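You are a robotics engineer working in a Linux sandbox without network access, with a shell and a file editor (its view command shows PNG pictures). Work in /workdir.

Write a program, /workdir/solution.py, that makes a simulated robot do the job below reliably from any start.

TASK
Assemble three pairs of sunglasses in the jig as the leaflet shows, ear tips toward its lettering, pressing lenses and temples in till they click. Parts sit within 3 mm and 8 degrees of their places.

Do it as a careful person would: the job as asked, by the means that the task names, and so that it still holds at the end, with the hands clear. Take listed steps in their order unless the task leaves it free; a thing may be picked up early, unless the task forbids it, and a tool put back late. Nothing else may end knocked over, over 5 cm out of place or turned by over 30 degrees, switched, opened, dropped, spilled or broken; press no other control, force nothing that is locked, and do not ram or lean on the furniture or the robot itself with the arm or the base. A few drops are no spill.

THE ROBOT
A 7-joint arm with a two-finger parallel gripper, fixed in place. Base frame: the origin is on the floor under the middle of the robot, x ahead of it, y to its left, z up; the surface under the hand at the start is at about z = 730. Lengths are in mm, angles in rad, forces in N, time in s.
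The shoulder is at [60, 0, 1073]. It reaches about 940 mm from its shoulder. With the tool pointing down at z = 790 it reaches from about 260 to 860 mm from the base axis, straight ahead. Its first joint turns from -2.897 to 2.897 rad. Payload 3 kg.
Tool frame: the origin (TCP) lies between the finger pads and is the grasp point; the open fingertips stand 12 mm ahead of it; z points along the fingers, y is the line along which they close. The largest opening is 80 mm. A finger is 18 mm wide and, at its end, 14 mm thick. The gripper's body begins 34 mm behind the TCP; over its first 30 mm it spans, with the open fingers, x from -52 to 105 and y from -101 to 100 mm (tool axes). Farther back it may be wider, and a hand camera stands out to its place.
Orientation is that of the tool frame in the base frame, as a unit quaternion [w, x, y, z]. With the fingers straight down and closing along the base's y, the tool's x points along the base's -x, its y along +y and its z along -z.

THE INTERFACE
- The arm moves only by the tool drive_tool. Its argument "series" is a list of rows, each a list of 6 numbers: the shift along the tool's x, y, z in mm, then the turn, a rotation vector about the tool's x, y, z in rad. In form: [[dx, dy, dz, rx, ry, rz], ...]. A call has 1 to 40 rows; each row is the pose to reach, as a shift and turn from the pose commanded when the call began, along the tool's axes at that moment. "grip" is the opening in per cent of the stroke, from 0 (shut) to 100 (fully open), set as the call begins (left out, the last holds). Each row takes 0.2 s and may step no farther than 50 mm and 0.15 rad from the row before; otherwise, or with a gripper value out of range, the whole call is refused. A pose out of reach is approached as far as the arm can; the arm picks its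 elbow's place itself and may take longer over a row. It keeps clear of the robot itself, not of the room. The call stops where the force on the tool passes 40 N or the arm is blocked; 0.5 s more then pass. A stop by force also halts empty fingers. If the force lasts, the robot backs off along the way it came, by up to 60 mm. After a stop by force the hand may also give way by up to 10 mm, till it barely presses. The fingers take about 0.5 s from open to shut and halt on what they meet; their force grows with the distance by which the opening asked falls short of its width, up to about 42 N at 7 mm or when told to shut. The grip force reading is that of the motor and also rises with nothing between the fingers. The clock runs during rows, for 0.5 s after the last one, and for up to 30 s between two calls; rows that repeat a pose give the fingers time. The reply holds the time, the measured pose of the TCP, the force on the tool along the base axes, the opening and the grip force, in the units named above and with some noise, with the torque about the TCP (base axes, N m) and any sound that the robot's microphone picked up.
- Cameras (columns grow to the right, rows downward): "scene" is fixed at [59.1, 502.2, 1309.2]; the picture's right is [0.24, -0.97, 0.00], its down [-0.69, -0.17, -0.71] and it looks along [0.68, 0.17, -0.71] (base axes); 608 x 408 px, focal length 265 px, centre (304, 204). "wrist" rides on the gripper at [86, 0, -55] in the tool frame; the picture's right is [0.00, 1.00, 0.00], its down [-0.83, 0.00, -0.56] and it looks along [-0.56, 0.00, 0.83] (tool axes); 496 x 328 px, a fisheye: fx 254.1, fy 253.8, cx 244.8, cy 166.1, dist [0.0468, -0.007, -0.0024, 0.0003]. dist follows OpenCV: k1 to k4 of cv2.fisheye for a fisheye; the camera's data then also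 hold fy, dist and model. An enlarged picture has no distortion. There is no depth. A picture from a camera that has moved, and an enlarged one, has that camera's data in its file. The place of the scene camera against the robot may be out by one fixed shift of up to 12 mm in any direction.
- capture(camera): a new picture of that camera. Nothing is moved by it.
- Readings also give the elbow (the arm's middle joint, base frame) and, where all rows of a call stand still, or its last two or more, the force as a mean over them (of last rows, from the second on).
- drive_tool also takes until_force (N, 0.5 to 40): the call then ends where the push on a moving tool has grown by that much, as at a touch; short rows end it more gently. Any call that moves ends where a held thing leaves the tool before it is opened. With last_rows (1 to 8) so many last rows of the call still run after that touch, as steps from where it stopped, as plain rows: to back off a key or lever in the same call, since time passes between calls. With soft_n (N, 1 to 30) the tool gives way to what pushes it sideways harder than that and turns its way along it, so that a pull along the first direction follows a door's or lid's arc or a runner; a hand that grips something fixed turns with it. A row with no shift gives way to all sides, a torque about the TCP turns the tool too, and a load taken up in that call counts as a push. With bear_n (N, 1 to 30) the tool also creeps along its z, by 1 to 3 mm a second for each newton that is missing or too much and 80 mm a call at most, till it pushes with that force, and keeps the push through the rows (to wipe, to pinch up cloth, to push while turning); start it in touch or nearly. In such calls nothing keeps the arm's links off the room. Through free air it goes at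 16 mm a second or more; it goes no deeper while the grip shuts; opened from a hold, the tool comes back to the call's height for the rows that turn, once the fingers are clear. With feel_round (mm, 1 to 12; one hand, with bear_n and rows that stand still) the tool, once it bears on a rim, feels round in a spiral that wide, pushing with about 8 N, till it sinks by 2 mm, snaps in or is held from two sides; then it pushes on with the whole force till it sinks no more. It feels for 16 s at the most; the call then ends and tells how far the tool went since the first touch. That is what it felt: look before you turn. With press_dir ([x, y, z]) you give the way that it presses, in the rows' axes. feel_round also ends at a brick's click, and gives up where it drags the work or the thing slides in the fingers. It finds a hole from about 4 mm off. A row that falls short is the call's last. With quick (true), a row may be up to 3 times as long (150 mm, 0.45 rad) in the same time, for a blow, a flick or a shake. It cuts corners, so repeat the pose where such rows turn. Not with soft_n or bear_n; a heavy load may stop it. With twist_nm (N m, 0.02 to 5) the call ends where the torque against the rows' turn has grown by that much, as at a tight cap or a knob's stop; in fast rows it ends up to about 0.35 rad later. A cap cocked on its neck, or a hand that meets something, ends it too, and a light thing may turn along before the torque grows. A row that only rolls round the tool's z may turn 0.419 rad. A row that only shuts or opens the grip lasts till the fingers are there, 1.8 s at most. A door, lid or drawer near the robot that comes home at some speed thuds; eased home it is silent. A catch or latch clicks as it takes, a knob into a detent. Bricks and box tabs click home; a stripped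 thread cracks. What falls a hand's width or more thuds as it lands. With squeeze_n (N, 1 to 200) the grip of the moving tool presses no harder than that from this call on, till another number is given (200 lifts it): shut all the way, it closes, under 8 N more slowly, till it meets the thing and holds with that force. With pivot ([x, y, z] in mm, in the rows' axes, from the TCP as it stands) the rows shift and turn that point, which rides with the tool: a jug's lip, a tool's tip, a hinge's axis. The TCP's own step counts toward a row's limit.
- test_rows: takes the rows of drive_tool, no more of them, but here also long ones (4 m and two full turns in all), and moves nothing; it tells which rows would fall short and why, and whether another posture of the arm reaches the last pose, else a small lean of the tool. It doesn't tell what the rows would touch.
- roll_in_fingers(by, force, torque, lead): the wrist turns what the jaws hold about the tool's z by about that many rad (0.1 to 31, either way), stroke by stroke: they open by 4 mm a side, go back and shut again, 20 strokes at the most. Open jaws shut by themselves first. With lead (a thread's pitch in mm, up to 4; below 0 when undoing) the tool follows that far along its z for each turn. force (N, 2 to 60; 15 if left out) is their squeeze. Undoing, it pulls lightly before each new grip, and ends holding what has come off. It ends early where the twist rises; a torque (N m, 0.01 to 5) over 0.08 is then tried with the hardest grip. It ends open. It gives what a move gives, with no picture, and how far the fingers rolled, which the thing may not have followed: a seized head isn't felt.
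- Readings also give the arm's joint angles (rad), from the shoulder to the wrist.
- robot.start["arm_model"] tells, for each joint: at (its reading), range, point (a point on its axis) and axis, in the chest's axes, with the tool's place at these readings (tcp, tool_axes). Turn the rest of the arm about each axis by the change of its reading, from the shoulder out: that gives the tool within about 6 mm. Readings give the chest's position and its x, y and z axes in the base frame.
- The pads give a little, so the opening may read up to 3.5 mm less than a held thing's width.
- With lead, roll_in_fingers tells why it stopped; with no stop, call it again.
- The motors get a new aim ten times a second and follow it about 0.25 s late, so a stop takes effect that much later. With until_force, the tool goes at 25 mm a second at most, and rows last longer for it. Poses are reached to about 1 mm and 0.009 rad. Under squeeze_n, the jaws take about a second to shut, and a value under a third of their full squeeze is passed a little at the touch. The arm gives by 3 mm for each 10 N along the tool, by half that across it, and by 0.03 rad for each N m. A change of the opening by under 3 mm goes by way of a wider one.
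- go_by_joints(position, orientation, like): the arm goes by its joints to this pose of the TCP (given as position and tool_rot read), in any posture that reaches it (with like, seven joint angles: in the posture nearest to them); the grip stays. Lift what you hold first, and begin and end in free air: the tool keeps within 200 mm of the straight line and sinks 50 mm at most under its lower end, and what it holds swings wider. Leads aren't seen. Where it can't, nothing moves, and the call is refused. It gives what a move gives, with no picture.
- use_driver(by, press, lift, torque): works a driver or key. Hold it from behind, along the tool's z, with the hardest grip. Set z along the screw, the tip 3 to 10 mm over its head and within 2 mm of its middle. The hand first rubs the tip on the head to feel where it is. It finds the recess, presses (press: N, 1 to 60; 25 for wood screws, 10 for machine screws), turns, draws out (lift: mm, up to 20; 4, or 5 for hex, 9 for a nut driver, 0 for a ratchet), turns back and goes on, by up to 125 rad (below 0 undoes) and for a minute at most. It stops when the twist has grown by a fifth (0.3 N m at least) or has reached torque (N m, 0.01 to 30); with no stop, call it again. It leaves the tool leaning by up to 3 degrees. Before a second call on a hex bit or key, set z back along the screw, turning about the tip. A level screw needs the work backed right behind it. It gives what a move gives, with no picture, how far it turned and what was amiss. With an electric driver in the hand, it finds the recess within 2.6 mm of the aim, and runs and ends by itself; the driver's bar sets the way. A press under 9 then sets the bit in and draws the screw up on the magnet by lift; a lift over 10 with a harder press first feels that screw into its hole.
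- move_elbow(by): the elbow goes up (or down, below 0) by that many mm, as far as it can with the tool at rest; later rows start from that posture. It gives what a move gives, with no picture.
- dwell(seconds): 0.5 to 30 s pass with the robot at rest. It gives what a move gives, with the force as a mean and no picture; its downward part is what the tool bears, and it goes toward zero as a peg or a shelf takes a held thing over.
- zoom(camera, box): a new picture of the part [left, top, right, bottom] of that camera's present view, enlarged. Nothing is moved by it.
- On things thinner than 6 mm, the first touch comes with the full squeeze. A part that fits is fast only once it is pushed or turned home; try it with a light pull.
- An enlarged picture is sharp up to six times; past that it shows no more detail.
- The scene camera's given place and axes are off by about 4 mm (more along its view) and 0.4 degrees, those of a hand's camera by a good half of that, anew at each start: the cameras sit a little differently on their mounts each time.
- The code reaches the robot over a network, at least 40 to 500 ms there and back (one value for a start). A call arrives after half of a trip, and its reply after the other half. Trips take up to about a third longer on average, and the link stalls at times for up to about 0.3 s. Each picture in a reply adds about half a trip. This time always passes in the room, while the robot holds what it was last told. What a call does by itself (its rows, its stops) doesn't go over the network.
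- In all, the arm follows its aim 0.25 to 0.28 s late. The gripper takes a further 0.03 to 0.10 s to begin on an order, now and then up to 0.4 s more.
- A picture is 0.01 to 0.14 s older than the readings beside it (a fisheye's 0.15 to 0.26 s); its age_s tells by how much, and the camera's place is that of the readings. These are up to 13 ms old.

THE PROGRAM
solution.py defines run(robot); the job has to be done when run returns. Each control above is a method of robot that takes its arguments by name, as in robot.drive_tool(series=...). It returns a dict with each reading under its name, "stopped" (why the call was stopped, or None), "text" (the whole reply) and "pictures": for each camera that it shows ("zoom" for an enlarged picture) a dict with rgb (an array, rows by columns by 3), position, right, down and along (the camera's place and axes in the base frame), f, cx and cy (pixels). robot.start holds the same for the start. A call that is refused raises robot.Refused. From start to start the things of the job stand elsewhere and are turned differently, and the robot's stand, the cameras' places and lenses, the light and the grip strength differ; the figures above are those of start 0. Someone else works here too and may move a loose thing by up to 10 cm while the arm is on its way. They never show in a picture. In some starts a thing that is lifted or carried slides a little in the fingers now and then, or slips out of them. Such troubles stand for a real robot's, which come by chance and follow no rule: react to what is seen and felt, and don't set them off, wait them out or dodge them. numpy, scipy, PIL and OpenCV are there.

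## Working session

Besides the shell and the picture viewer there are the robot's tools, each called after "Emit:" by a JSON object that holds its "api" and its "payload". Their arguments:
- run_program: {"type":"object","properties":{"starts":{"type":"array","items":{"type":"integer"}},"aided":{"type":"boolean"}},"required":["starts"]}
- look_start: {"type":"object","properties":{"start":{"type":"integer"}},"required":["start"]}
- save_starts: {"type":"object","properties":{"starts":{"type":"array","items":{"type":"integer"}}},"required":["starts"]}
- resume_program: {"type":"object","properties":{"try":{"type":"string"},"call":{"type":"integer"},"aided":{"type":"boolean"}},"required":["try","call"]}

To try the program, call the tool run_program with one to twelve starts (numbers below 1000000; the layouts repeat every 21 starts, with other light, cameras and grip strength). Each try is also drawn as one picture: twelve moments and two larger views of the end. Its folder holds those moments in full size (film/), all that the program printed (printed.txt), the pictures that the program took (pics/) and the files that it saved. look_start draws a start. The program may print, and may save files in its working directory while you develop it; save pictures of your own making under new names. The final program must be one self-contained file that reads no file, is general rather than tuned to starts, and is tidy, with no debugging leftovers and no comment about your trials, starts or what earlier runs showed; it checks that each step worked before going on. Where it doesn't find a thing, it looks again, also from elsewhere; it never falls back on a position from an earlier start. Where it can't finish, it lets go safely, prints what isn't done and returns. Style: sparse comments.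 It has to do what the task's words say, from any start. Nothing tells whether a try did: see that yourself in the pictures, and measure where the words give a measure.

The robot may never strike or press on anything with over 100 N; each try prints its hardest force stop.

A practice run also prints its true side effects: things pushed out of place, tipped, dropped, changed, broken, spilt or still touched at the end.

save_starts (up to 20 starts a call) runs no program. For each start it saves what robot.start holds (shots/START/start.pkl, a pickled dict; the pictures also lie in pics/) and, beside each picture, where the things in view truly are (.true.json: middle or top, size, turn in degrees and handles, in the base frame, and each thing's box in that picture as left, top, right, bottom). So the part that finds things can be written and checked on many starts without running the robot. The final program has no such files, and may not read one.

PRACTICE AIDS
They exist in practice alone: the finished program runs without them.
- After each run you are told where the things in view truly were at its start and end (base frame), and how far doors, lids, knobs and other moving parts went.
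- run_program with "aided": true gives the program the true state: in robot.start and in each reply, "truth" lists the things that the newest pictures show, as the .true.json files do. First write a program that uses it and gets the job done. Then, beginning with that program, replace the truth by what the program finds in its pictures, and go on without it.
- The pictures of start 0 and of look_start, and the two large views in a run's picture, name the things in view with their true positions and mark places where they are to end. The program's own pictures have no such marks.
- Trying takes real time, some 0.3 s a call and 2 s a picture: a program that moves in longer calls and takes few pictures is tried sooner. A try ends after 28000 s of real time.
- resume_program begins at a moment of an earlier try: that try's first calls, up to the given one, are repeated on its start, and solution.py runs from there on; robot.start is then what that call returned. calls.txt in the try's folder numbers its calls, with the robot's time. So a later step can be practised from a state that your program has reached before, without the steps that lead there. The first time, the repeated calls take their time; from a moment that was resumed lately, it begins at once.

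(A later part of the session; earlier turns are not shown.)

```bash
cd /workdir; cat src/a_geo.py src/b_vis.py
```

```text
"""Assemble three pairs of sunglasses: frame fronts into the jig, then lenses, then temples."""
from collections import namedtuple
from itertools import chain, islice, product

import cv2
import numpy as np
from numpy.linalg import inv, norm
from scipy.ndimage import gaussian_filter1d, maximum_filter
from scipy.spatial import cKDTree
from scipy.spatial.transform import Rotation

# Part axes: x along the frame's width, y away from the jig's lettering, z up. Angles in degrees.
TABLE = 730.0
JIG_HEIGHT, LANE = 12.0, 85.0
STATIONS = {"black": (-180, 6.2, 0), "red": (0, 6.2, 0), "blue": (180, 6.2, 0)}
RIMS = {"black": (26, 21, 3.2), "red": (24, 24, 2.0), "blue": (26, 18, 2.2)}
LENS_TINTS = {"black": "green", "red": "grey", "blue": "orange"}
EYE, RIM_WALL, RIM_TOP, LEDGE = 34.5, 3.2, 4.8, 1.5
HINGE = np.array([68.7, 9.0, 13.0])
LENS_THICK, POST_TOP = 4.0, 22.0
TEMPLE_THICK, PEG, RACK_FLOOR = 3.8, 7.0, 6.0
# Cuts across a temple, from its foot up: y and z of the inner edge, then of the outer edge.
TEMPLE_CUTS = np.array([[-3.9, 7.3, 3.9, 7.3], [-3.35, 40, 3.35, 40], [-2.4, 95.5, 2.4, 95.5],
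                        [-5.6, 105, -0.4, 107.9], [-12.9, 117.9, -7.3, 122], [-21.2, 128.4, -16.9, 134.4],
                        [-24.5, 132.6, -23.5, 137.1]])
FINGERTIP, APPROACH = 12.3, 45.0
SHOULDER = np.array([60.0, 0.0, 1073.0])
DOWN = np.diag([-1.0, 1.0, -1.0, 1.0])


# ---------------------------------------------------------------- poses

def pose(position=(0, 0, 0), axes=np.eye(3)):
    T = np.eye(4)
    T[:3, :3], T[:3, 3] = axes, position
    return T


def shift(x=0.0, y=0.0, z=0.0):
    return pose((x, y, z))


def turn(x=0.0, y=0.0, z=0.0):
    return pose(axes=Rotation.from_rotvec([x, y, z], degrees=True).as_matrix())


def from_row(row):
    return pose(row[:3], Rotation.from_rotvec(row[3:]).as_matrix())


def to_row(T):
    return np.r_[T[:3, 3], Rotation.from_matrix(T[:3, :3]).as_rotvec()]


def carry(T, points):
    return np.asarray(points, float) @ T[:3, :3].T + T[:3, 3]


def apart(A, B):
    """Distance and angle between two poses."""
    row = to_row(inv(A) @ B)
    return norm(row[:3]), np.degrees(norm(row[3:]))


def near(A, B, distance, angle):
    d, a = apart(A, B)
    return d <= distance and a <= angle


def yaw_of(T):
    return np.degrees(np.arctan2(T[1, 0] - T[0, 1], T[0, 0] + T[1, 1]))


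def tilt_of(T):
    return np.degrees(np.arccos(np.clip(T[2, 2], -1, 1)))


def headings(span, step):
    return [turn(z=angle) for angle in np.arange(0, span, step)]


# ---------------------------------------------------------------- shapes

class Shape:
    """A union of convex pieces, the tint that sets it off, and a span of heights left out of its outline."""

    def __init__(self, pieces, tint, hidden=(0, 0)):
        self.points = np.vstack(pieces)
        self.cuts = np.cumsum([len(p) for p in pieces])[:-1]
        self.tint, self.hidden = tint, hidden
        tops_first = self.points[np.argsort(-self.points[:, 2])]
        self.sparse = tops_first[np.unique(tops_first // 3, axis=0, return_index=True)[1]]
        self.lo, self.hi = self.points.min(0), self.points.max(0)
        self.middle, self.radius = (self.lo + self.hi) * [0, 0, 0.5], (self.hi - self.lo).max() / 2

    def fill(self, pixels, size):
        mask = np.zeros(size, np.uint8)
        fixed = np.round(pixels.clip(-3e4, 3e4) * 16).astype(np.int32)
        for piece in np.split(fixed, self.cuts):
            cv2.fillConvexPoly(mask, cv2.convexHull(piece), 1, shift=4)
        return mask


def loft(a, b, count=12):
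    return np.linspace(a, b, count).reshape(-1, 3)


def block(lo, hi, count=6):
    corners = np.stack(np.meshgrid(*zip(lo, hi), indexing="ij"), -1).astype(float)
    return np.vstack([loft(corners.take(0, k), corners.take(1, k), count) for k in range(3)])


def contour(colour, grow, z):
    a, b, n = RIMS[colour]
    t = np.linspace(0, 2 * np.pi, 48, endpoint=False)
    r = (abs(np.cos(t)) ** n + abs(np.sin(t)) ** n) ** (-1 / n)
    return np.c_[(a + grow) * r * np.cos(t), (b + grow) * r * np.sin(t), np.full(48, z)]


def ring(colour, profile):
    loops = np.array([contour(colour, *p) for p in profile])
    return [loops[:, [i - 1, i]].reshape(-1, 3) for i in range(loops.shape[1])]


def frame_shape(colour, glazed):
    wall = [(0, 0), (RIM_WALL - 0.9, 0), (RIM_WALL, 0.9), (RIM_WALL, RIM_TOP - 0.6),
            (RIM_WALL - 0.6, RIM_TOP), (0.5, RIM_TOP), (0, RIM_TOP - 0.5)]
    ledge = [(0, 0), (-1.7, 0), (-2, 0.3), (-2, LEDGE), (0, LEDGE)]
    half = [piece + [EYE, 0, 0] for piece in ring(colour, wall) + ring(colour, ledge)]
    a = RIMS[colour][0]
    half += [block(HINGE - [3.75, 5.35, 13], HINGE + [3.75, 5.35, -0.2]),
             block((EYE + a - 1, 6.4, 0), (HINGE[0], 11.6, 4.2)),
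             block((0, 5.1, 0), (EYE - a, 10.4, 4.1))]
    if glazed:
        half.append(np.vstack([contour(colour, 1, z) for z in (0, RIM_TOP)]) + [EYE, 0, 0])
    return Shape(half + [p * [-1, 1, 1] for p in half], colour)


def lens_shape(colour):
    profile = [(-1.3, 0), (-0.5, 0.9), (-0.5, LENS_THICK)]
    return Shape([np.vstack([contour(colour, *p) for p in profile])], LENS_TINTS[colour])


def temple_shape(colour, hidden=(0, 0)):
    cuts = []
    for inner, outer in TEMPLE_CUTS.reshape(-1, 2, 2):
        cuts.append([[side * (TEMPLE_THICK / 2 - inset), *(inner + t * (outer - inner))]
                     for side in (-1, 1) for t, inset in ((0, 0.45), (0.07, 0), (0.93, 0), (1, 0.45))])
    return Shape([loft(a, b, 20) for a, b in zip(cuts, cuts[1:])], colour, hidden)


def pin_shape():
    pins = [((73, 3, -1), (79, 15, 5)), ((66.5, -3, -1), (72.5, 3, 5)), ((66.5, 15, -1), (72.5, 21, 5))]
    half = [np.vstack([block(lo + cut, hi - cut, 3) for cut in 0.8 * (1 - np.eye(3))]) for lo, hi in pins]
    return Shape(half + [p * [-1, 1, 1] for p in half], "black")


def finger_shape(opening):
    y = opening / 2
    root = np.array([[x, y + d, -9] for x in (-10, 10) for d in (8, 15.5)])
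    half = [block((-9.5, y - 0.3, -10), (9.5, y + 14.5, 12)), loft(root, root * [1.2, 1, 1] + [0, 24, -26], 2)]
    return Shape(half + [p * [1, -1, 1] for p in half] + [block((-30, -100, -60), (28, 100, -35))], None)


PINS = pin_shape()
JIG = Shape([block((-274.8, -39.8, -12), (274.8, 39.8, -0.3), 200)], "white", (-20, -1))


# ---------------------------------------------------------------- pictures

def tinted(rgb, tint):
    """A measure that rises from the background to a part of this tint, whatever the light."""
    r, g, b = np.moveaxis(np.log(rgb + 12), -1, 0)
    if tint == "red":
        return r - g - (g - b).clip(0)
    if tint == "black":
        return -np.maximum(r, b)
    if tint == "grey":
        return b - 2 * g - 2 * abs(r - g)
    return {"blue": b - r, "green": 2 * (g - r), "orange": r - b, "white": b}[tint]


def camera_pose(picture):
    axes = np.array([picture["right"], picture["down"], picture["along"]]).T
    return pose(picture["position"], Rotation.from_matrix(axes).as_matrix())


class Mount:
    """The wrist camera in the tool frame: as given, and the measured error of that."""

    def __init__(self, given):
        self.given, self.error = given, np.eye(4)


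class View:
    """An enlarged wrist picture."""

    def __init__(self, picture, mount, opening):
        self.rgb = np.asarray(picture["rgb"], np.float32)
        self.size = np.array(self.rgb.shape[1::-1])
        self.f, self.centre = picture["f"], np.array([picture["cx"], picture["cy"]]) - 0.5
        self.given, self.mount = camera_pose(picture), mount
        self.tool = self.given @ inv(mount.given)
        fingers = finger_shape(opening)
        self.clear = 1 - fingers.fill(self.project(carry(self.tool, fingers.points)), self.rgb.shape[:2])
        self.clear[:3] = self.clear[-3:] = self.clear[:, :3] = self.clear[:, -3:] = 0

    @property
    def camera(self):
        return self.given @ self.mount.error

    def project(self, points):
        q = carry(inv(self.camera), points)
        return self.centre + self.f * q[..., :2] / q[..., 2:].clip(1)

    def ground(self, pixels=None, z=TABLE):
        """Where the rays through some pixels, or through the middle, reach a height."""
        offsets = np.zeros((1, 2)) if pixels is None else pixels - self.centre
        rays = np.c_[offsets / self.f, np.ones(len(offsets))] @ self.camera[:3, :3].T
        return self.camera[:3, 3] + rays * ((z - self.camera[2, 3]) / rays[:, 2])[:, None]

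    def homography(self, z, scale):
        (cx, cy), f = self.centre * scale, self.f * scale
        return [[f, 0, cx], [0, f, cy], [0, 0, 1]] @ (inv(self.camera) @ shift(z=z))[:3, [0, 1, 3]]

    def overhead(self, image, xs, ys, z):
        """An image of this view laid on a level grid."""
        cells = [[0, xs[1] - xs[0], xs[0]], [ys[1] - ys[0], 0, ys[0]], [0, 0, 1]]
        return cv2.warpPerspective(image, self.homography(z, 1) @ cells, (len(ys), len(xs)),
                                   flags=cv2.INTER_LINEAR | cv2.WARP_INVERSE_MAP, borderMode=cv2.BORDER_REPLICATE)

    def sample(self, image, points):
        u, v = np.round(self.project(points)).clip(0, self.size - 1).astype(int).T
        return image[v, u]

    def shows(self, points):
        return self.sample(self.clear, points).all()

    def outline(self, shape, T):
        """Visible silhouette of a shape: points in its own frame, and outward normals in the picture."""
        M = inv(self.camera) @ T
        uv = self.project(carry(T, shape.points))
        lo, hi = np.maximum(uv.min(0) - 3, -5), np.minimum(uv.max(0) + 3, self.size + 5)
        fine, loops = 4, []
        if (hi - lo).min() > 8:
            mask = shape.fill((uv - lo) * fine, ((hi - lo) * fine).astype(int)[::-1])
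            loops = cv2.findContours(mask, cv2.RETR_LIST, cv2.CHAIN_APPROX_NONE)[0]
            loops = [c[:, 0].astype(float) for c in loops if len(c) > 60]
        if not loops:
            return np.zeros((0, 3)), np.zeros((0, 2))
        at = np.vstack([gaussian_filter1d(c, 3, 0, mode="wrap")[::4 * fine] for c in loops]) / fine + lo
        way = np.vstack([gaussian_filter1d(c, 6, 0, order=1, mode="wrap")[::4 * fine] for c in loops])
        u, v = np.round(at).astype(int).clip(0, self.size - 1).T
        at, way = at[self.clear[v, u] > 0], way[self.clear[v, u] > 0]
        depth = carry(M, shape.points)[cKDTree(uv).query(at)[1], 2:]
        points = carry(inv(M), np.c_[(at - self.centre) / self.f * depth, depth])
        normals = way[:, ::-1] * [-1, 1] / (norm(way, axis=1, keepdims=True) + 1e-9)
        shown = (points[:, 2] <= shape.hidden[0]) | (points[:, 2] >= shape.hidden[1])
        return points[shown], normals[shown]

    def edges(self, at, normals, tint, reach):
        """Distance in pixels along each normal to the best edge, and that edge's weight."""
        s = np.arange(-reach - 4, reach + 4.1, 0.5)
        across = normals[:, ::-1] * [-1, 1]
        lines = [((at + k * across)[:, None] + s[:, None] * normals[:, None]).astype(np.float32) for k in (-1, 0, 1)]
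        rgb = np.mean([cv2.remap(self.rgb, p, None, cv2.INTER_LINEAR, borderMode=cv2.BORDER_REPLICATE)
                       for p in lines], 0)
        fall = -2 * gaussian_filter1d(tinted(rgb, tint), 2, 1, order=1)
        step = norm(gaussian_filter1d(rgb, 1.6, 1, order=1), axis=2)
        merit = np.sqrt(fall.clip(0) * step) * np.exp(-0.5 * (s / reach) ** 2) * (abs(s) <= reach)
        k, i = np.arange(len(at)), merit.argmax(1).clip(4, len(s) - 5)
        weight = (fall[k, i] / 0.04).clip(0, 1)
        i += step[k[:, None], i[:, None] + np.arange(-2, 3)].argmax(1) - 2
        a, b, c = step[k, i - 1], step[k, i], step[k, i + 1]
        return s[i] + 0.25 * ((a - c) / np.minimum(a - 2 * b + c, -1e-6)).clip(-1, 1), weight


def mismatch(view, shape, T, reach):
    """Edge offsets and weights of a posed shape, with their slopes in part pose and camera pose."""
    points, normals = view.outline(shape, T)
    if not len(points):
        return np.zeros(0), np.zeros(0), np.zeros((0, 6)), np.zeros((0, 6))
    offset, weight = view.edges(view.project(carry(T, points)), normals, shape.tint, reach)
    M = inv(view.camera) @ T
    q = carry(M, points)
    g = view.f / q[:, 2:] * np.c_[normals, -(normals * q[:, :2]).sum(1) / q[:, 2]]
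    h = g @ M[:3, :3]
    return offset, weight, np.c_[h, np.cross(points, h)], -np.c_[g, np.cross(q, g)]


def robust_step(J, offset, weight, reach, drift, slack):
    prior, step = 1 / slack ** 2, np.zeros(J.shape[1])
    for _ in range(5):
        w = weight / (1 + ((J @ step - offset) / (reach / 4)) ** 2) / reach ** 2
        step = np.linalg.solve(J.T @ (J * w[:, None]) + np.diag(prior), J.T @ (w * offset) - prior * drift)
    return step


def in_radians(slack):
    return np.r_[slack[:3], np.radians(slack[3:])]


def fit(shape, guess, views, slack, reaches=(20, 12, 7, 4, 3, 3)):
    """Pose that lays the shape's outline on the pictures' edges, and the share of it that matches."""
    T, slack = guess, in_radians(slack)
    for reach in reaches:
        offset, weight, J, _ = map(np.concatenate, zip(*(mismatch(v, shape, T, reach) for v in views)))
        if len(offset) < 15:
            return T, 0.0
        step = robust_step(J, offset, weight, reach, to_row(inv(guess) @ T), slack)
        T = T @ from_row(step)
    return T, match(shape, T, views)


def match(shape, T, views, fewest=15):
    offset, weight, J, _ = map(np.concatenate, zip(*(mismatch(v, shape, T, 6) for v in views)))
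    if len(offset) < fewest:
        return 0.0
    allowed = 0.8 + 0.25 * norm(J[:, :3], axis=1)
    return float(np.mean(weight * np.exp(-0.5 * (offset / allowed) ** 4)))


def calibrate(mount, sightings):
    """Refine the camera mount from parts (shape, pose, slack, views) seen from several sides."""
    guesses = [s[1] for s in sightings]
    poses = list(guesses)
    slack = np.concatenate([in_radians((3, 3, 3, 0.3, 0.3, 0.3))] + [in_radians(s[2]) for s in sightings])
    for reach in (25, 25, 15, 10, 6, 4, 3, 3):
        rows = []
        for k, (shape, _, _, views) in enumerate(sightings):
            for view in views:
                offset, weight, by_part, by_camera = mismatch(view, shape, poses[k], reach)
                J = np.zeros((len(offset), len(slack)))
                J[:, :6], J[:, 6 * k + 6:6 * k + 12] = by_camera, by_part
                rows.append((J, offset, weight))
        drift = np.concatenate([to_row(mount.error)] + [to_row(inv(g) @ T) for g, T in zip(guesses, poses)])
        step = robust_step(*map(np.concatenate, zip(*rows)), reach, drift, slack).reshape(-1, 6)
        mount.error = mount.error @ from_row(step[0])
        poses = [T @ from_row(s) for T, s in zip(poses, step[1:])]
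    return poses


def peaks(score, count):
    tops = np.argwhere((score == maximum_filter(score, 12)) & (score > 0))
    return tops[np.argsort(-score[tuple(tops.T)])[:count]]


def convergence(tint, views, xs, ys, z):
    """A level map that is high just inside the edges of things of a tint, and low just outside."""
    flow, seen = 0, 0
    for view in views:
        rgb, shown = view.overhead(view.rgb, xs, ys, z), view.overhead(view.clear, xs, ys, z)
        slope = np.array(np.gradient(cv2.GaussianBlur(tinted(rgb, tint), None, 1.0)))
        flow, seen = flow + slope * shown / (norm(slope, axis=0) + 0.04), seen + shown
    flow /= np.maximum(seen, 1)
    return -(np.gradient(flow[0], axis=0) + np.gradient(flow[1], axis=1)).astype(np.float32)


def spot(shape, views, area, z, lies, cell=2.0, count=3, before=None):
    """Rough poses, best first, at which the shape may lie at height z and did not lie before."""
    xs, ys = (np.arange(*span, cell) for span in area)
    inflow = convergence(shape.tint, views, xs, ys, z)
    if before:
        inflow -= convergence(shape.tint, before, xs, ys, z)
    best, which = np.full(inflow.shape, -1.0), np.zeros(inflow.shape, int)
    for k, lie in enumerate(lies):
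        flat = carry(lie, shape.points - shape.middle)[:, :2] / cell
        half = abs(flat).max(0).astype(int) + 4
        fine = shape.fill((flat + half + 0.5)[:, ::-1] * 4 - 0.5, 4 * (2 * half + 1)).astype(np.float32)
        stamp = cv2.GaussianBlur(cv2.resize(fine, None, fx=0.25, fy=0.25, interpolation=cv2.INTER_AREA), None, 0.7)
        stamp /= np.hypot(*np.gradient(stamp)).sum()
        score = cv2.filter2D(inflow, -1, stamp, borderType=cv2.BORDER_CONSTANT)
        which[score > best] = k
        best = np.maximum(best, score)
    return [shift(xs[i], ys[j], z) @ lies[which[i, j]] @ pose(-shape.middle) for i, j in peaks(best, count)]


def spot_upright(tint, views, area, line, cell=2.0, count=8):
    """Shifts over the table, best first, that lay a line of points on a thin thing of this tint."""
    xs, ys = (np.arange(*span, cell) for span in area)
    votes, seen = 0, 10.0
    for view in views:
        level = tinted(view.rgb, tint)
        ridge = cv2.GaussianBlur(level, None, 2.5) - cv2.GaussianBlur(level, None, 8)
        ridge *= view.clear / np.hypot(ridge, 0.15)
        for x, y, z in line:
            votes += view.overhead(ridge, xs + x, ys + y, z)
            seen += view.overhead(view.clear, xs + x, ys + y, z)
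    return [shift(xs[i], ys[j]) for i, j in peaks(votes / seen, count)]


def relief(views):
    """Points on whatever stands above the table, found by matching the views plane by plane."""
    heights = np.arange(TABLE - 12, TABLE + 160, 4)
    details = []
    for view in views:
        level = cv2.pyrDown(np.log(view.rgb + 12))
        detail = level - cv2.GaussianBlur(level, None, 3)
        details.append(np.where(view.clear[::2, ::2, None], detail, np.nan))
    mix, points = np.ones((1, 3)), []
    for view, detail in zip(views, details):
        texture = cv2.blur(cv2.transform(np.nan_to_num(abs(detail)), mix), (7, 7))
        others = sorted(zip(views, details), key=lambda o: norm(o[0].ground() - view.ground()))[1:7]
        costs = []
        for z in heights:
            back, total, count = inv(view.homography(z, 0.5)), 0.8, 1.0
            for other, its_detail in others:
                warped = cv2.warpPerspective(its_detail, other.homography(z, 0.5) @ back, texture.shape[::-1],
                                             flags=cv2.INTER_LINEAR | cv2.WARP_INVERSE_MAP, borderValue=np.nan)
                gap = cv2.transform(cv2.absdiff(warped, detail), mix)
                gap = cv2.sepFilter2D(gap, -1, np.full(7, 1 / 7), np.full(7, 1 / 7)) / (texture + 0.01)
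                shown = gap == gap
                total, count = total + np.fmin(gap, 1) * shown, count + shown.astype(np.float32)
            costs.append(total / count)
        costs = np.array(costs)
        best, least = costs.argmin(0), costs.min(0)
        rival = np.where(abs(np.arange(len(heights))[:, None, None] - best) > 3, costs, 1).min(0)
        edge = abs(detail).sum(2) > np.maximum(texture, 0.15)
        # A straight edge can match a parallel one at a false height, so tall points must be corners.
        spread = cv2.cornerEigenValsAndVecs(np.nan_to_num(detail).sum(2), 7, 3)[..., :2]
        edge &= (spread.min(2) > 0.1 * spread.max(2)) | (heights[best] < TABLE + 40)
        v, u = np.nonzero(edge & (least < 0.66) & (least < rival - 0.15) & (heights[best] > TABLE + 6))
        points.append(view.ground(2 * np.c_[u, v], heights[best[v, u]]))
    source = np.repeat(np.arange(len(views)), [len(p) for p in points])
    points = np.vstack(points)
    confirmed = [cKDTree(points[source != k]).query(points[source == k], [3])[0][:, 0] < 5 for k in range(len(views))]
    return np.unique(np.round(points[np.concatenate(confirmed)] / [3, 3, 1]), axis=0) * [3, 3, 1]
```

```bash
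cd /workdir; cat src/c_arm.py; sed -n 1,330p src/d_parts.py
```

```text
# ---------------------------------------------------------------- the arm

class Trouble(Exception):
    """A step did not work out."""


def bearing_of(T):
    return np.degrees(np.arctan2(T[1, 3], T[0, 3] - SHOULDER[0]))


def hand_angles(T):
    """Lean (about base x and y) and yaw of a tool pose, the yaw within the wrist's range."""
    upright = pose(axes=(T @ DOWN)[:3, :3])
    middle = 45 + bearing_of(T)
    yaw = middle + (yaw_of(upright) - middle + 180) % 360 - 180
    return np.r_[np.degrees(to_row(upright @ turn(z=-yaw))[3:5]), yaw]


def hand_pose(position, lean_x=0.0, lean_y=0.0, yaw=0.0):
    return pose(position) @ turn(lean_x, lean_y) @ turn(z=yaw) @ DOWN


def path(A, B, step, angle=7):
    a, b = (np.r_[T[:3, 3], hand_angles(T)] for T in (A, B))
    count = int(max(norm((b - a)[:3]) / step, norm((b - a)[3:]) / angle)) + 1
    return [hand_pose(v[:3], *v[3:]) for v in np.linspace(a, b, count + 1)[1:]]


def wrist_of(T):
    """Where the wrist stands in the tool frame."""
    inward = carry(inv(T), SHOULDER)[:2]
    return np.r_[88 * inward / norm(inward), -207]


def in_reach(T):
    stretch = norm(carry(T, wrist_of(T)) - SHOULDER)
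    return 250 < stretch < 706 and abs(hand_angles(T)[2] - bearing_of(T) - 45) < 148


def hand_boxes(T, opening):
    """Boxes that hold the hand, in the tool frame: low corner, high corner and the gap to keep."""
    y, wrist = opening / 2, wrist_of(T)
    finger = [(-8.5, y, -9, 8.5, y + 14, 12, 0.8), (-11, y + 6, -22, 11, y + 28, -9, 4),
              (-12, y + 15, -34, 12, y + 42, -22, 6)]
    other = [(x0, -y1, z0, x1, -y0, z1, gap) for x0, y0, z0, x1, y1, z1, gap in finger]
    body = [(-23, -101, -130, 23, 101, -34, 10), (-53, -35, -113, 0, 35, -49, 10), (0, -35, -113, 32, 35, -60, 10)]
    camera = [(30, -20, -98, 80, 20, -62, 10), (75, -20, -90, 117, 20, -62, 10), (82, -20, -62, 106, 20, -51, 10)]
    arm = [(-47, -47, -260, 47, 47, -112, 12), (*(wrist - [50, 50, 64]), *(wrist + [50, 50, 64]), 12)]
    return np.array(finger + other + body + camera + arm)


def crowding(T, boxes, obstacles):
    """How near the table or obstacles (x, y, z, radius) come: 0 is clear, 1 a touch, 2 an overlap of 1 mm."""
    lo, hi, gap = boxes[:, :3], boxes[:, 3:6], boxes[:, 6]
    room = T[2, 3] + np.minimum(lo * T[2, :3], hi * T[2, :3]).sum(1) - TABLE
    close = obstacles[(obstacles[:, 2] + obstacles[:, 3] > TABLE + (room - gap).min())
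                      & (abs(obstacles[:, :2] - T[:2, 3]).max(1) < 300)]
    if len(close):
        points = carry(inv(T), close[:, :3]).T[:, None]
        outside = np.maximum(lo.T[..., None] - points, points - hi.T[..., None]).max(0)
        room = np.minimum(room, (outside - close[:, 3]).min(1))
    return max(0.0, (1 - room / gap).max(), 1 - room.min())


class Arm:
    def __init__(self, robot):
        self.robot = robot
        self.clicks = 0
        self.note(robot.start)
        self.aim = self.at
        self.fisheye = robot.start["pictures"]["wrist"]
        self.mount = Mount(inv(self.at) @ camera_pose(self.fisheye))

    def note(self, reply):
        w, x, y, z = reply["tool_rot"]
        self.at = pose(reply["position"], Rotation.from_quat([x, y, z, w]).as_matrix())
        self.opening, self.stopped = reply["gripper_width"], reply["stopped"]
        self.joints, self.elbow = reply["joint angles"], reply["elbow"]
        sounds = " ".join(line for line in reply["text"].splitlines() if line.startswith("heard"))
        self.clicks += "snap" in sounds or "click" in sounds
        self.still = False

    def rest(self):
        if not self.still:
            self.note(self.robot.dwell(seconds=0.5))
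            self.still = True

    def raise_elbow(self):
        """The elbow sinks to one side over long moves, which costs reach."""
        ahead, elbow = (carry(self.at, (0, 0, -207)) - SHOULDER)[:2], (self.elbow - SHOULDER)[:2]
        if abs(np.linalg.det([ahead / norm(ahead), elbow])) > 70:
            self.note(self.robot.move_elbow(by=300))

    def rows(self, poses):
        rows = np.array([to_row(inv(self.aim) @ T) for T in poses])
        for before, spin in zip(rows[:, 3:], rows[1:, 3:]):
            if norm(spin - before) > np.pi:  # past half a turn
                spin *= 1 - 2 * np.pi / norm(spin)
        return rows.tolist()

    def reaches(self, *goals):
        poses = [T for A, B in zip((self.aim, *goals), goals) for T in path(A, B, 100, 20)]
        return "short" not in self.robot.test_rows(series=self.rows(poses))["text"]

    def follow(self, poses, **options):
        reply = self.robot.drive_tool(series=self.rows(poses), **options)
        self.note(reply)
        cut_short = self.stopped or "short" in reply["text"]
        self.aim = self.at if cut_short else poses[-1]
        return not cut_short

    def line(self, T, step=40.0, **options):
        """Go straight to a pose; False where the move ended early."""
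        poses = path(self.aim, T, step)
        return all(self.follow(poses[i:i + 24], **options) for i in range(0, len(poses), 24))

    def move(self, T, **options):
        if not self.line(T, **options) and (self.stopped or not near(self.at, T, 12, 5)):
            raise Trouble(self.stopped or "a pose is out of reach")

    def feel(self, T, force, step=1.2):
        """Creep to a pose; False where something resists on the way."""
        return self.line(T, step, until_force=force, soft_n=30)

    def touch(self, T, force, step):
        """Feel toward a pose and ease off what is met, so that the fingers can move freely."""
        if not self.feel(T, force, step):
            self.move(shift(z=0.7) @ self.aim, soft_n=30)

    def settle(self, T):
        """A short joint move, which ends nearer to its goal than rows do."""
        x, y, z, w = Rotation.from_matrix(T[:3, :3]).as_quat().tolist()
        self.note(self.robot.go_by_joints(position=T[:3, 3].tolist(), orientation=[w, x, y, z], like=self.joints))
        self.aim = self.at if self.stopped else T
        if self.stopped:
            raise Trouble(self.stopped)

    def align(self, goal, held, tolerance):
        """Bring a pose that rides with the tool over its goal, sideways within a tolerance."""
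        T, tries, nudge = goal @ inv(held), [], np.zeros(2)
        for k in range(5):
            self.settle(shift(*nudge, 0.35 * k) @ T)
            self.rest()
            error = (self.at @ held - goal)[:2, 3]
            if norm(error) < tolerance:
                return
            tries.append((norm(error), self.aim))
            nudge = 0.5 * (nudge - error)
        self.settle(min(tries, key=lambda t: t[0])[1])

    def grip(self, opening, squeeze=200):
        self.follow([self.aim], grip=float(np.clip(opening / 0.8, 0, 100)), squeeze_n=squeeze)
        return self.opening

    def look(self, point, radius):
        """An enlarged picture of what lies within a radius of a point."""
        self.rest()
        eye = self.fisheye
        q = carry(inv(self.at @ self.mount.given @ self.mount.error), point)
        angle = np.arctan2(norm(q[:2]), q[2])
        angle *= 1 + sum(k * angle ** (2 * i + 2) for i, k in enumerate(eye["dist"]))
        size = np.array(eye["rgb"].shape[1::-1])
        half = min(eye["f"] * np.arctan(radius / norm(q)), size[1] / 2)
        centre = ([eye["cx"], eye["cy"]] + eye["f"] * angle * q[:2] / (norm(q[:2]) + 1e-9)).clip(half, size - half)
        reply = self.robot.zoom(camera="wrist", box=np.r_[centre - half, centre + half].tolist())
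        return View(reply["pictures"]["zoom"], self.mount, self.opening)


# ---------------------------------------------------------------- the parts

# A tool pose in the part's frame. Only from a final grasp can the part be fitted; others lay it aside.
Grasp = namedtuple("Grasp", "pose opening cost final")


def pinch(tips, yaw, lean=0.0):
    return pose(tips) @ turn(z=yaw) @ turn(y=lean) @ DOWN @ shift(z=-FINGERTIP)


def corner_pinch(corner, yaw, lean):
    return pinch(corner, yaw, lean) @ shift(x=9 * np.sign(lean))


class Part:
    symmetries = [np.eye(4)]
    faces = [np.eye(4)]
    drops, swings = (0, 6), (0, 8, -8, 20, -20)

    def __init__(self, name, colour, shape):
        self.name, self.colour, self.shape = name, colour, shape
        self.pose, self.home, self.done, self.seen = None, None, False, False
        self.attempts, self.failures = 0, 0
        self.failed_grasps, self.false_finds = [], []

    def visible(self, T):
        """The shape to look for when the part rests at a pose."""
        return self.shape

    def stands(self, T):
        return False

    def slack(self, T):
        """How far a single close look may correct the pose."""
        return 3, 3, 0.1, 0.5, 0.5, 3

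    def middle(self, T=None):
        return carry(self.pose if T is None else T, self.shape.middle)

    def refit(self, T, views, slack, reaches=(10, 7, 5, 3, 3)):
        views = [view for view in views if view.shows(self.middle(T))]
        T, score = fit(self.visible(T), T, views, slack, reaches) if len(views) > 1 else (T, 0.0)
        return self.bedded(T), score

    def flattened(self, T, level=TABLE):
        face = max(self.faces, key=lambda face: (T @ inv(face))[2, 2])
        lying = T @ inv(face)
        return shift(*lying[:2, 3], level) @ turn(z=yaw_of(lying)) @ face

    def bedded(self, T):
        """A pose put flat on the table or the jig, if it nearly is."""
        for flat in (self.flattened(T), self.flattened(T, TABLE + JIG_HEIGHT)):
            if norm(carry(flat, self.shape.sparse) - carry(T, self.shape.sparse), axis=1).mean() < 1.2:
                return flat
        return T

    def attitude(self):
        """How the part is lowered onto the table."""
        return np.eye(4)

    def close_ups(self):
        """Points and radii to look at while the part is held."""
        return [(self.shape.middle, self.shape.radius + 14)]

    def slides(self, tool, held):
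        """Poses that the part may have slid to in the fingers."""
        return (shift(z=-drop) @ tool @ turn(y=swing) @ held for drop, swing in product(self.drops, self.swings))

    def fit_held(self, T, views):
        return fit(self.shape, T, views, (3, 3, 3, 5, 5, 5))


class Frame(Part):
    squeeze = 25

    def __init__(self, colour):
        super().__init__(f"{colour} frame front", colour, frame_shape(colour, False))
        self.outside = frame_shape(colour, True)

    def visible(self, T):
        return self.outside if self.done else self.shape

    def guesses(self, views, scene):
        for height in (14, 5, 21, 30):
            spots = spot(self.shape, views, scene.area, TABLE + height, headings(180, 6), count=2)
            yield [T @ shift(z=4) @ flip for T in spots for flip in headings(360, 180)]

    def grasps(self):
        found = [Grasp(pinch((0, 0, 0.8), yaw), 40, 0, True) for yaw in (90, -90)]
        for side, yaw, lean, extra in product((1, -1), (0, 90, -90, 180), range(-40, 41, 10), (0, 2)):
            tips = (side * HINGE[0], HINGE[1], RIM_TOP + 0.7 + extra)
            cost = 0.2 + abs(lean) / 100 + extra / 8 + 0.5 * (yaw == 180)
            found.append(Grasp(pinch(tips, yaw + 90 - 90 * side, lean), 22, cost, False))
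        return found


class Lens(Part):
    squeeze = 18
    places = [shift(side * EYE, 0, LEDGE + 0.5) for side in (-1, 1)]

    def __init__(self, colour):
        super().__init__(f"{LENS_TINTS[colour]} lens", colour, lens_shape(colour))
        self.round = RIMS[colour][0] == RIMS[colour][1]
        self.symmetries = headings(360, 30 if self.round else 180)
        # On a ground of its own tint, only the dark line along its edge shows.
        self.edge = Shape(ring(colour, [(-1.3, LENS_THICK / 2), (0.2, LENS_THICK / 2)]), "black")

    def spots(self, shape, views, area, height, count):
        lies = [turn(z=90)] if self.round else headings(180, 10)
        return spot(shape, views, area, TABLE + height + LENS_THICK / 2, lies, 1.5, count)

    def guesses(self, views, scene):
        for height, shape in product((POST_TOP, 0, 13, 6, 18), (self.shape, self.edge)):
            yield self.spots(shape, views, scene.area, height, 5)

    def grasps(self):
        a, b, _ = RIMS[self.colour]
        ways = product(self.symmetries, ((0, b), (90, a)), (0, -20, 20), (10, 4), (0.9, 2))
        return [Grasp(spin @ corner_pinch((0, 0, z), yaw, lean), 2 * half + spare,
                      abs(lean) / 50 + (10 - spare) / 20 + (z - 0.9) / 2, yaw == lean == 0)
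                for spin, (yaw, half), lean, spare, z in ways if not (self.round and yaw)]


def rolled(roll):
    """A temple along x, rolled from one flat side (0) over hook down (90) to the other (180)."""
    return turn(x=roll) @ turn(y=90) @ shift(z=-70)


class Temple(Part):
    squeeze = 200
    places = [shift(side * HINGE[0], HINGE[1], HINGE[2] - PEG) for side in (-1, 1)]
    faces = [shift(z=TEMPLE_THICK / 2) @ rolled(roll) for roll in (0, 180)]
    drops, swings = (0, 4, 8, 12, 16, -4), (0, 4, -4, 8, -8, 12, -12, 16, -16)
    loose = turn(x=3)

    def __init__(self, colour):
        super().__init__(f"{colour} temple", colour, temple_shape(colour))
        self.top, self.ends = temple_shape(colour, (0, 38)), temple_shape(colour, (7.8, 136.3))

    def stands(self, T):
        return tilt_of(T) < 30

    def roll(self):
        return np.degrees(np.arctan2(self.pose[2, 1], -self.pose[2, 0]))

    def attitude(self):
        # Set down squarely on its hook, a temple would stay balanced there.
        off_edge = self.roll() % 360 - 90
        T = rolled(90 + np.copysign(max(abs(off_edge), 18), off_edge))
        return shift(z=-carry(T, self.shape.points)[:, 2].min()) @ T

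    def visible(self, T):
        return self.top if self.stands(T) else self.shape

    def slack(self, T):
        flat, on_edge = 0.1 + 3 * abs(T[2, :2])
        return (2, 0.3, 0.15, 0.3, 0.5, 0.5) if self.stands(T) else (on_edge, flat, 3, flat, on_edge, 0.5)

    def close_ups(self):
        return [((0, 0, 15), 42), ((0, -10, 118), 32)]

    def slides(self, tool, held):
        rolls = () if abs(held[1, :2]).max() > 0.97 else (0, 25, -25, 50, -50)
        return chain((tool @ held @ turn(z=roll) for roll in rolls), super().slides(tool, held))

    def fit_held(self, T, views):
        T, score = fit(self.shape, T, views, (3, 3, 3, 5, 5, 0.1))
        return T, score * (1 + match(self.ends, T, views, 6)) / 2

    def guesses(self, views, scene):
        ys, zs = TEMPLE_CUTS.reshape(-1, 2, 2).mean(1).T
        spine = [(0, np.interp(z, zs, ys), z) for z in range(44, 135, 10)]
        racked = shift(z=TABLE + RACK_FLOOR) @ turn(z=yaw_of(scene.jig)) @ turn(x=1.5)
        behind_jig = (scene.jig[0, 3] + LANE, scene.area[0][1]), scene.area[1]
        yield [T @ racked for T in spot_upright(self.colour, views, behind_jig, carry(racked, spine))]
        yield [T @ self.loose for T in scene.sockets()]
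        lies = [spin @ pose(axes=rolled(roll)[:3, :3]) for spin in headings(360, 3) for roll in range(0, 181, 45)]
        before = None if views is scene.first_views else scene.first_views
        for height in (20, 14, 26, 2, 8, 34):
            spots = spot(self.shape, views, scene.area, TABLE + height, lies, count=10, before=before)
            yield [pose(self.middle(T)) @ flip @ pose(-self.middle(T)) @ T for T in spots for flip in headings(360, 180)]

    def grasps(self):
        if self.stands(self.pose):
            return [Grasp(pinch((0, -9, 120), 90, -lean) @ shift(z=FINGERTIP), 18, abs(lean - 15) / 50, True)
                    for lean in range(-30, 51, 5)]
        # Only a hand that leans far toward the ear tip can stand a lying temple up.
        bend = shift(0, -6.5, 113.2) @ turn(x=28) @ shift(z=-70)
        found = [Grasp(bend @ inv(rolled(roll)) @ corner_pinch((0, 0, -1.3), 0, 45), 18, 1, True) for roll in (0, 180)]
        for (k, roll), x, depth, yaw, lean in product(enumerate((self.roll(), 0, 90, 180)), range(-50, 16, 13),
                                                      (1.3, 3.5), (0, 180), (0, -25, 25, 40)):
            found.append(Grasp(inv(rolled(roll)) @ corner_pinch((x, 0, -depth), yaw, lean), 16,
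                               abs(x) / 200 + abs(lean) / 100 + 0.4 / depth, k and x > -30 and (yaw, lean) == (0, 40)))
        return found


class Scene:
    """What is known of the jig, the parts and the things around them."""

    def __init__(self):
        self.jig, self.clutter, self.area = None, np.zeros((0, 4)), ((200, 960), (-800, 800))
        self.first_views = None
        self.frames = {colour: Frame(colour) for colour in STATIONS}
        self.lenses = [Lens(colour) for colour in STATIONS for _ in range(2)]
        self.temples = [Temple(colour) for colour in STATIONS for _ in range(2)]
        self.parts = [*self.frames.values(), *self.lenses, *self.temples]

    def find_jig(self, views):
        top = TABLE + JIG_HEIGHT
        for T in spot(JIG, views, self.area, top, [turn(z=a) for a in range(-125, -55)], 3.0, 2):
            T[2, 3] = top
            T, score = fit(JIG, T, views, (10, 10, 0.03, 0.01, 0.01, 3), (12, 7, 4))
            if score > 0.2:
                self.jig, self.area = T, (self.area[0], (T[1, 3] - 460, T[1, 3] + 520))
                return

    def taken(self, part, T):
        """Whether another part of this kind is known to be at a pose."""
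        kin = [other for other in self.parts if type(other) is type(part) and other.pose is not None]
        return any(norm((other.middle() - part.middle(T)) * [1, 1, 0.4]) < part.shape.radius / 4
                   for other in kin if other is not part)

    def bare_rim(self, lens, T, views):
        """Whether what looks like a lens is only the rim of a frame front."""
        for frame in self.frames.values():
            if frame.pose is None or all(norm((frame.pose @ place - T)[:2, 3]) > 6 for place in lens.places):
                continue
            if not frame.done or frame.colour != lens.colour:
                return True
            points = np.vstack([lens.middle(T), carry(frame.pose, [(-60, -24, 0), (0, 24, 0), (60, -24, 0)])])
            colours = [view.sample(view.rgb, points) + 1 for view in views if view.shows(points)]
            return not colours or np.median([(c[0] / np.median(c[1:], 0)).min() for c in colours]) > 0.85
        return False

    def lookalike(self, part, T, score, views):
        """Whether a find is something else: another part, a rim, or an outline that was there from the first."""
        if self.taken(part, T) or part in self.lenses and self.bare_rim(part, T, views):
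            return True
        moved = part.home is not None and not near(T, part.home, 15, 180)
        return moved and match(part.visible(T), T, self.first_views) > 0.6 * score

    def search(self, part, views):
        best = 0.48
        for guesses in chain([self.seats(part)], part.guesses(views, self)):
            for guess in guesses:
                if self.taken(part, guess):
                    continue
                T, score = part.refit(guess, views, (8, 8, 8, 20, 20, 20))
                score -= 0.1 * sum(near(T, other, 10, 180) for other in part.false_finds)
                if score > best and not self.lookalike(part, T, score, views):
                    part.pose, best = T, score
            log('search', part.name, round(best, 2), part.pose is not None and P6(part.pose))  # DEV
            if best > (0.78 if part in self.temples else 0.64):
                return

    def update(self, views):
        self.first_views = self.first_views or views
        for part in self.parts:
            if part.pose is None:
                continue
            T, score = part.refit(part.pose, views, (3, 3, 3, 5, 5, 5), (6, 4, 3))
            log('confirm', part.name, part.done, round(score, 2), P6(inv(part.pose) @ T))  # DEV
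            part.seen = score > 0.3 and near(T, part.pose, 4, 10)
            joined = sum(other.done for other in self.parts if other.colour == part.colour) > 1
            if not (part.done and (part.seen or joined)):
                part.pose, part.done = T if score > 0.7 + 0.1 * len(part.false_finds) else None, False
        # Coloured parts look dark too, so they are found before the black ones.
        for group in (self.frames.values(), self.lenses, self.temples):
            for part in reversed(group):
                if part.pose is None:
                    self.search(part, views)
        points = relief(views)
        over_jig = (abs(carry(inv(self.jig), points)[:, :2]) < JIG.hi[:2]).all(1)
        points = points[~over_jig & (cKDTree(self.models()[:, :3]).query(points)[0] > 12)]
        # Low points are uncertain in height; tall ones may be the neck of something wider.
        self.clutter = np.c_[points, np.where(points[:, 2] > TABLE + 50, 10, -6)]

    def models(self, without=None):
        top = list(product(np.linspace(JIG.lo[0], JIG.hi[0], 80), np.linspace(JIG.lo[1], JIG.hi[1], 12), (0, -6)))
        sets = [carry(self.jig, top)] + [carry(self.jig @ pose(place), PINS.points[::4]) for place in STATIONS.values()]
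        for part in self.parts:
            if part is not without and part.pose is not None:
                sets.append(carry(part.pose, part.shape.sparse))
        points = np.vstack(sets)
        return np.c_[points, np.zeros(len(points))]

    def obstacles(self, without=None):
        return self.clutter if self.jig is None else np.vstack([self.clutter, self.models(without)])

    def blockers(self, frame):
        """The other frame fronts that lie over this one's station."""
        station = inv(self.jig @ pose(STATIONS[frame.colour]))
        return [other for other in self.frames.values() if other is not frame and other.pose is not None
                and (abs(carry(station @ other.pose, other.shape.sparse)[:, :2]) < frame.shape.hi[:2] + 6).all(1).any()]

    def seats(self, part):
        """The free places that a part may end in."""
        if isinstance(part, Frame):
            return [] if self.blockers(part) else [self.jig @ pose(STATIONS[part.colour])]
        frame = self.frames[part.colour]
        return [frame.pose @ place for place in part.places if frame.done and not self.taken(part, frame.pose @ place)]

    def frame_at(self, T):
        return min((frame for frame in self.frames.values() if frame.done), key=lambda frame: apart(frame.pose, T))

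    def sockets(self):
        """Both ways in which a temple can stand in each free hinge."""
        return [seat @ spin for colour in STATIONS for seat in self.seats(Temple(colour)) for spin in headings(360, 180)]

    def spare_places(self, part):
        """Places on the table before the jig, where a part may be laid for a new grip."""
        return [self.jig @ shift(x, y, -JIG_HEIGHT) @ spin @ part.attitude()
                for x, y, spin in product(range(-240, 241, 120), (-230, -270), headings(360, 45))]


# ---------------------------------------------------------------- planning

Plan = namedtuple("Plan", "cost grasp goal final")


def effort(A, B):
    return norm(A[:3, 3] - B[:3, 3]) / 4000 + abs(hand_angles(A)[2] - hand_angles(B)[2]) / 1000


def load_crowding(part, T, obstacles):
    return crowding(T, np.r_[part.shape.lo, part.shape.hi, 14][None], obstacles)
```

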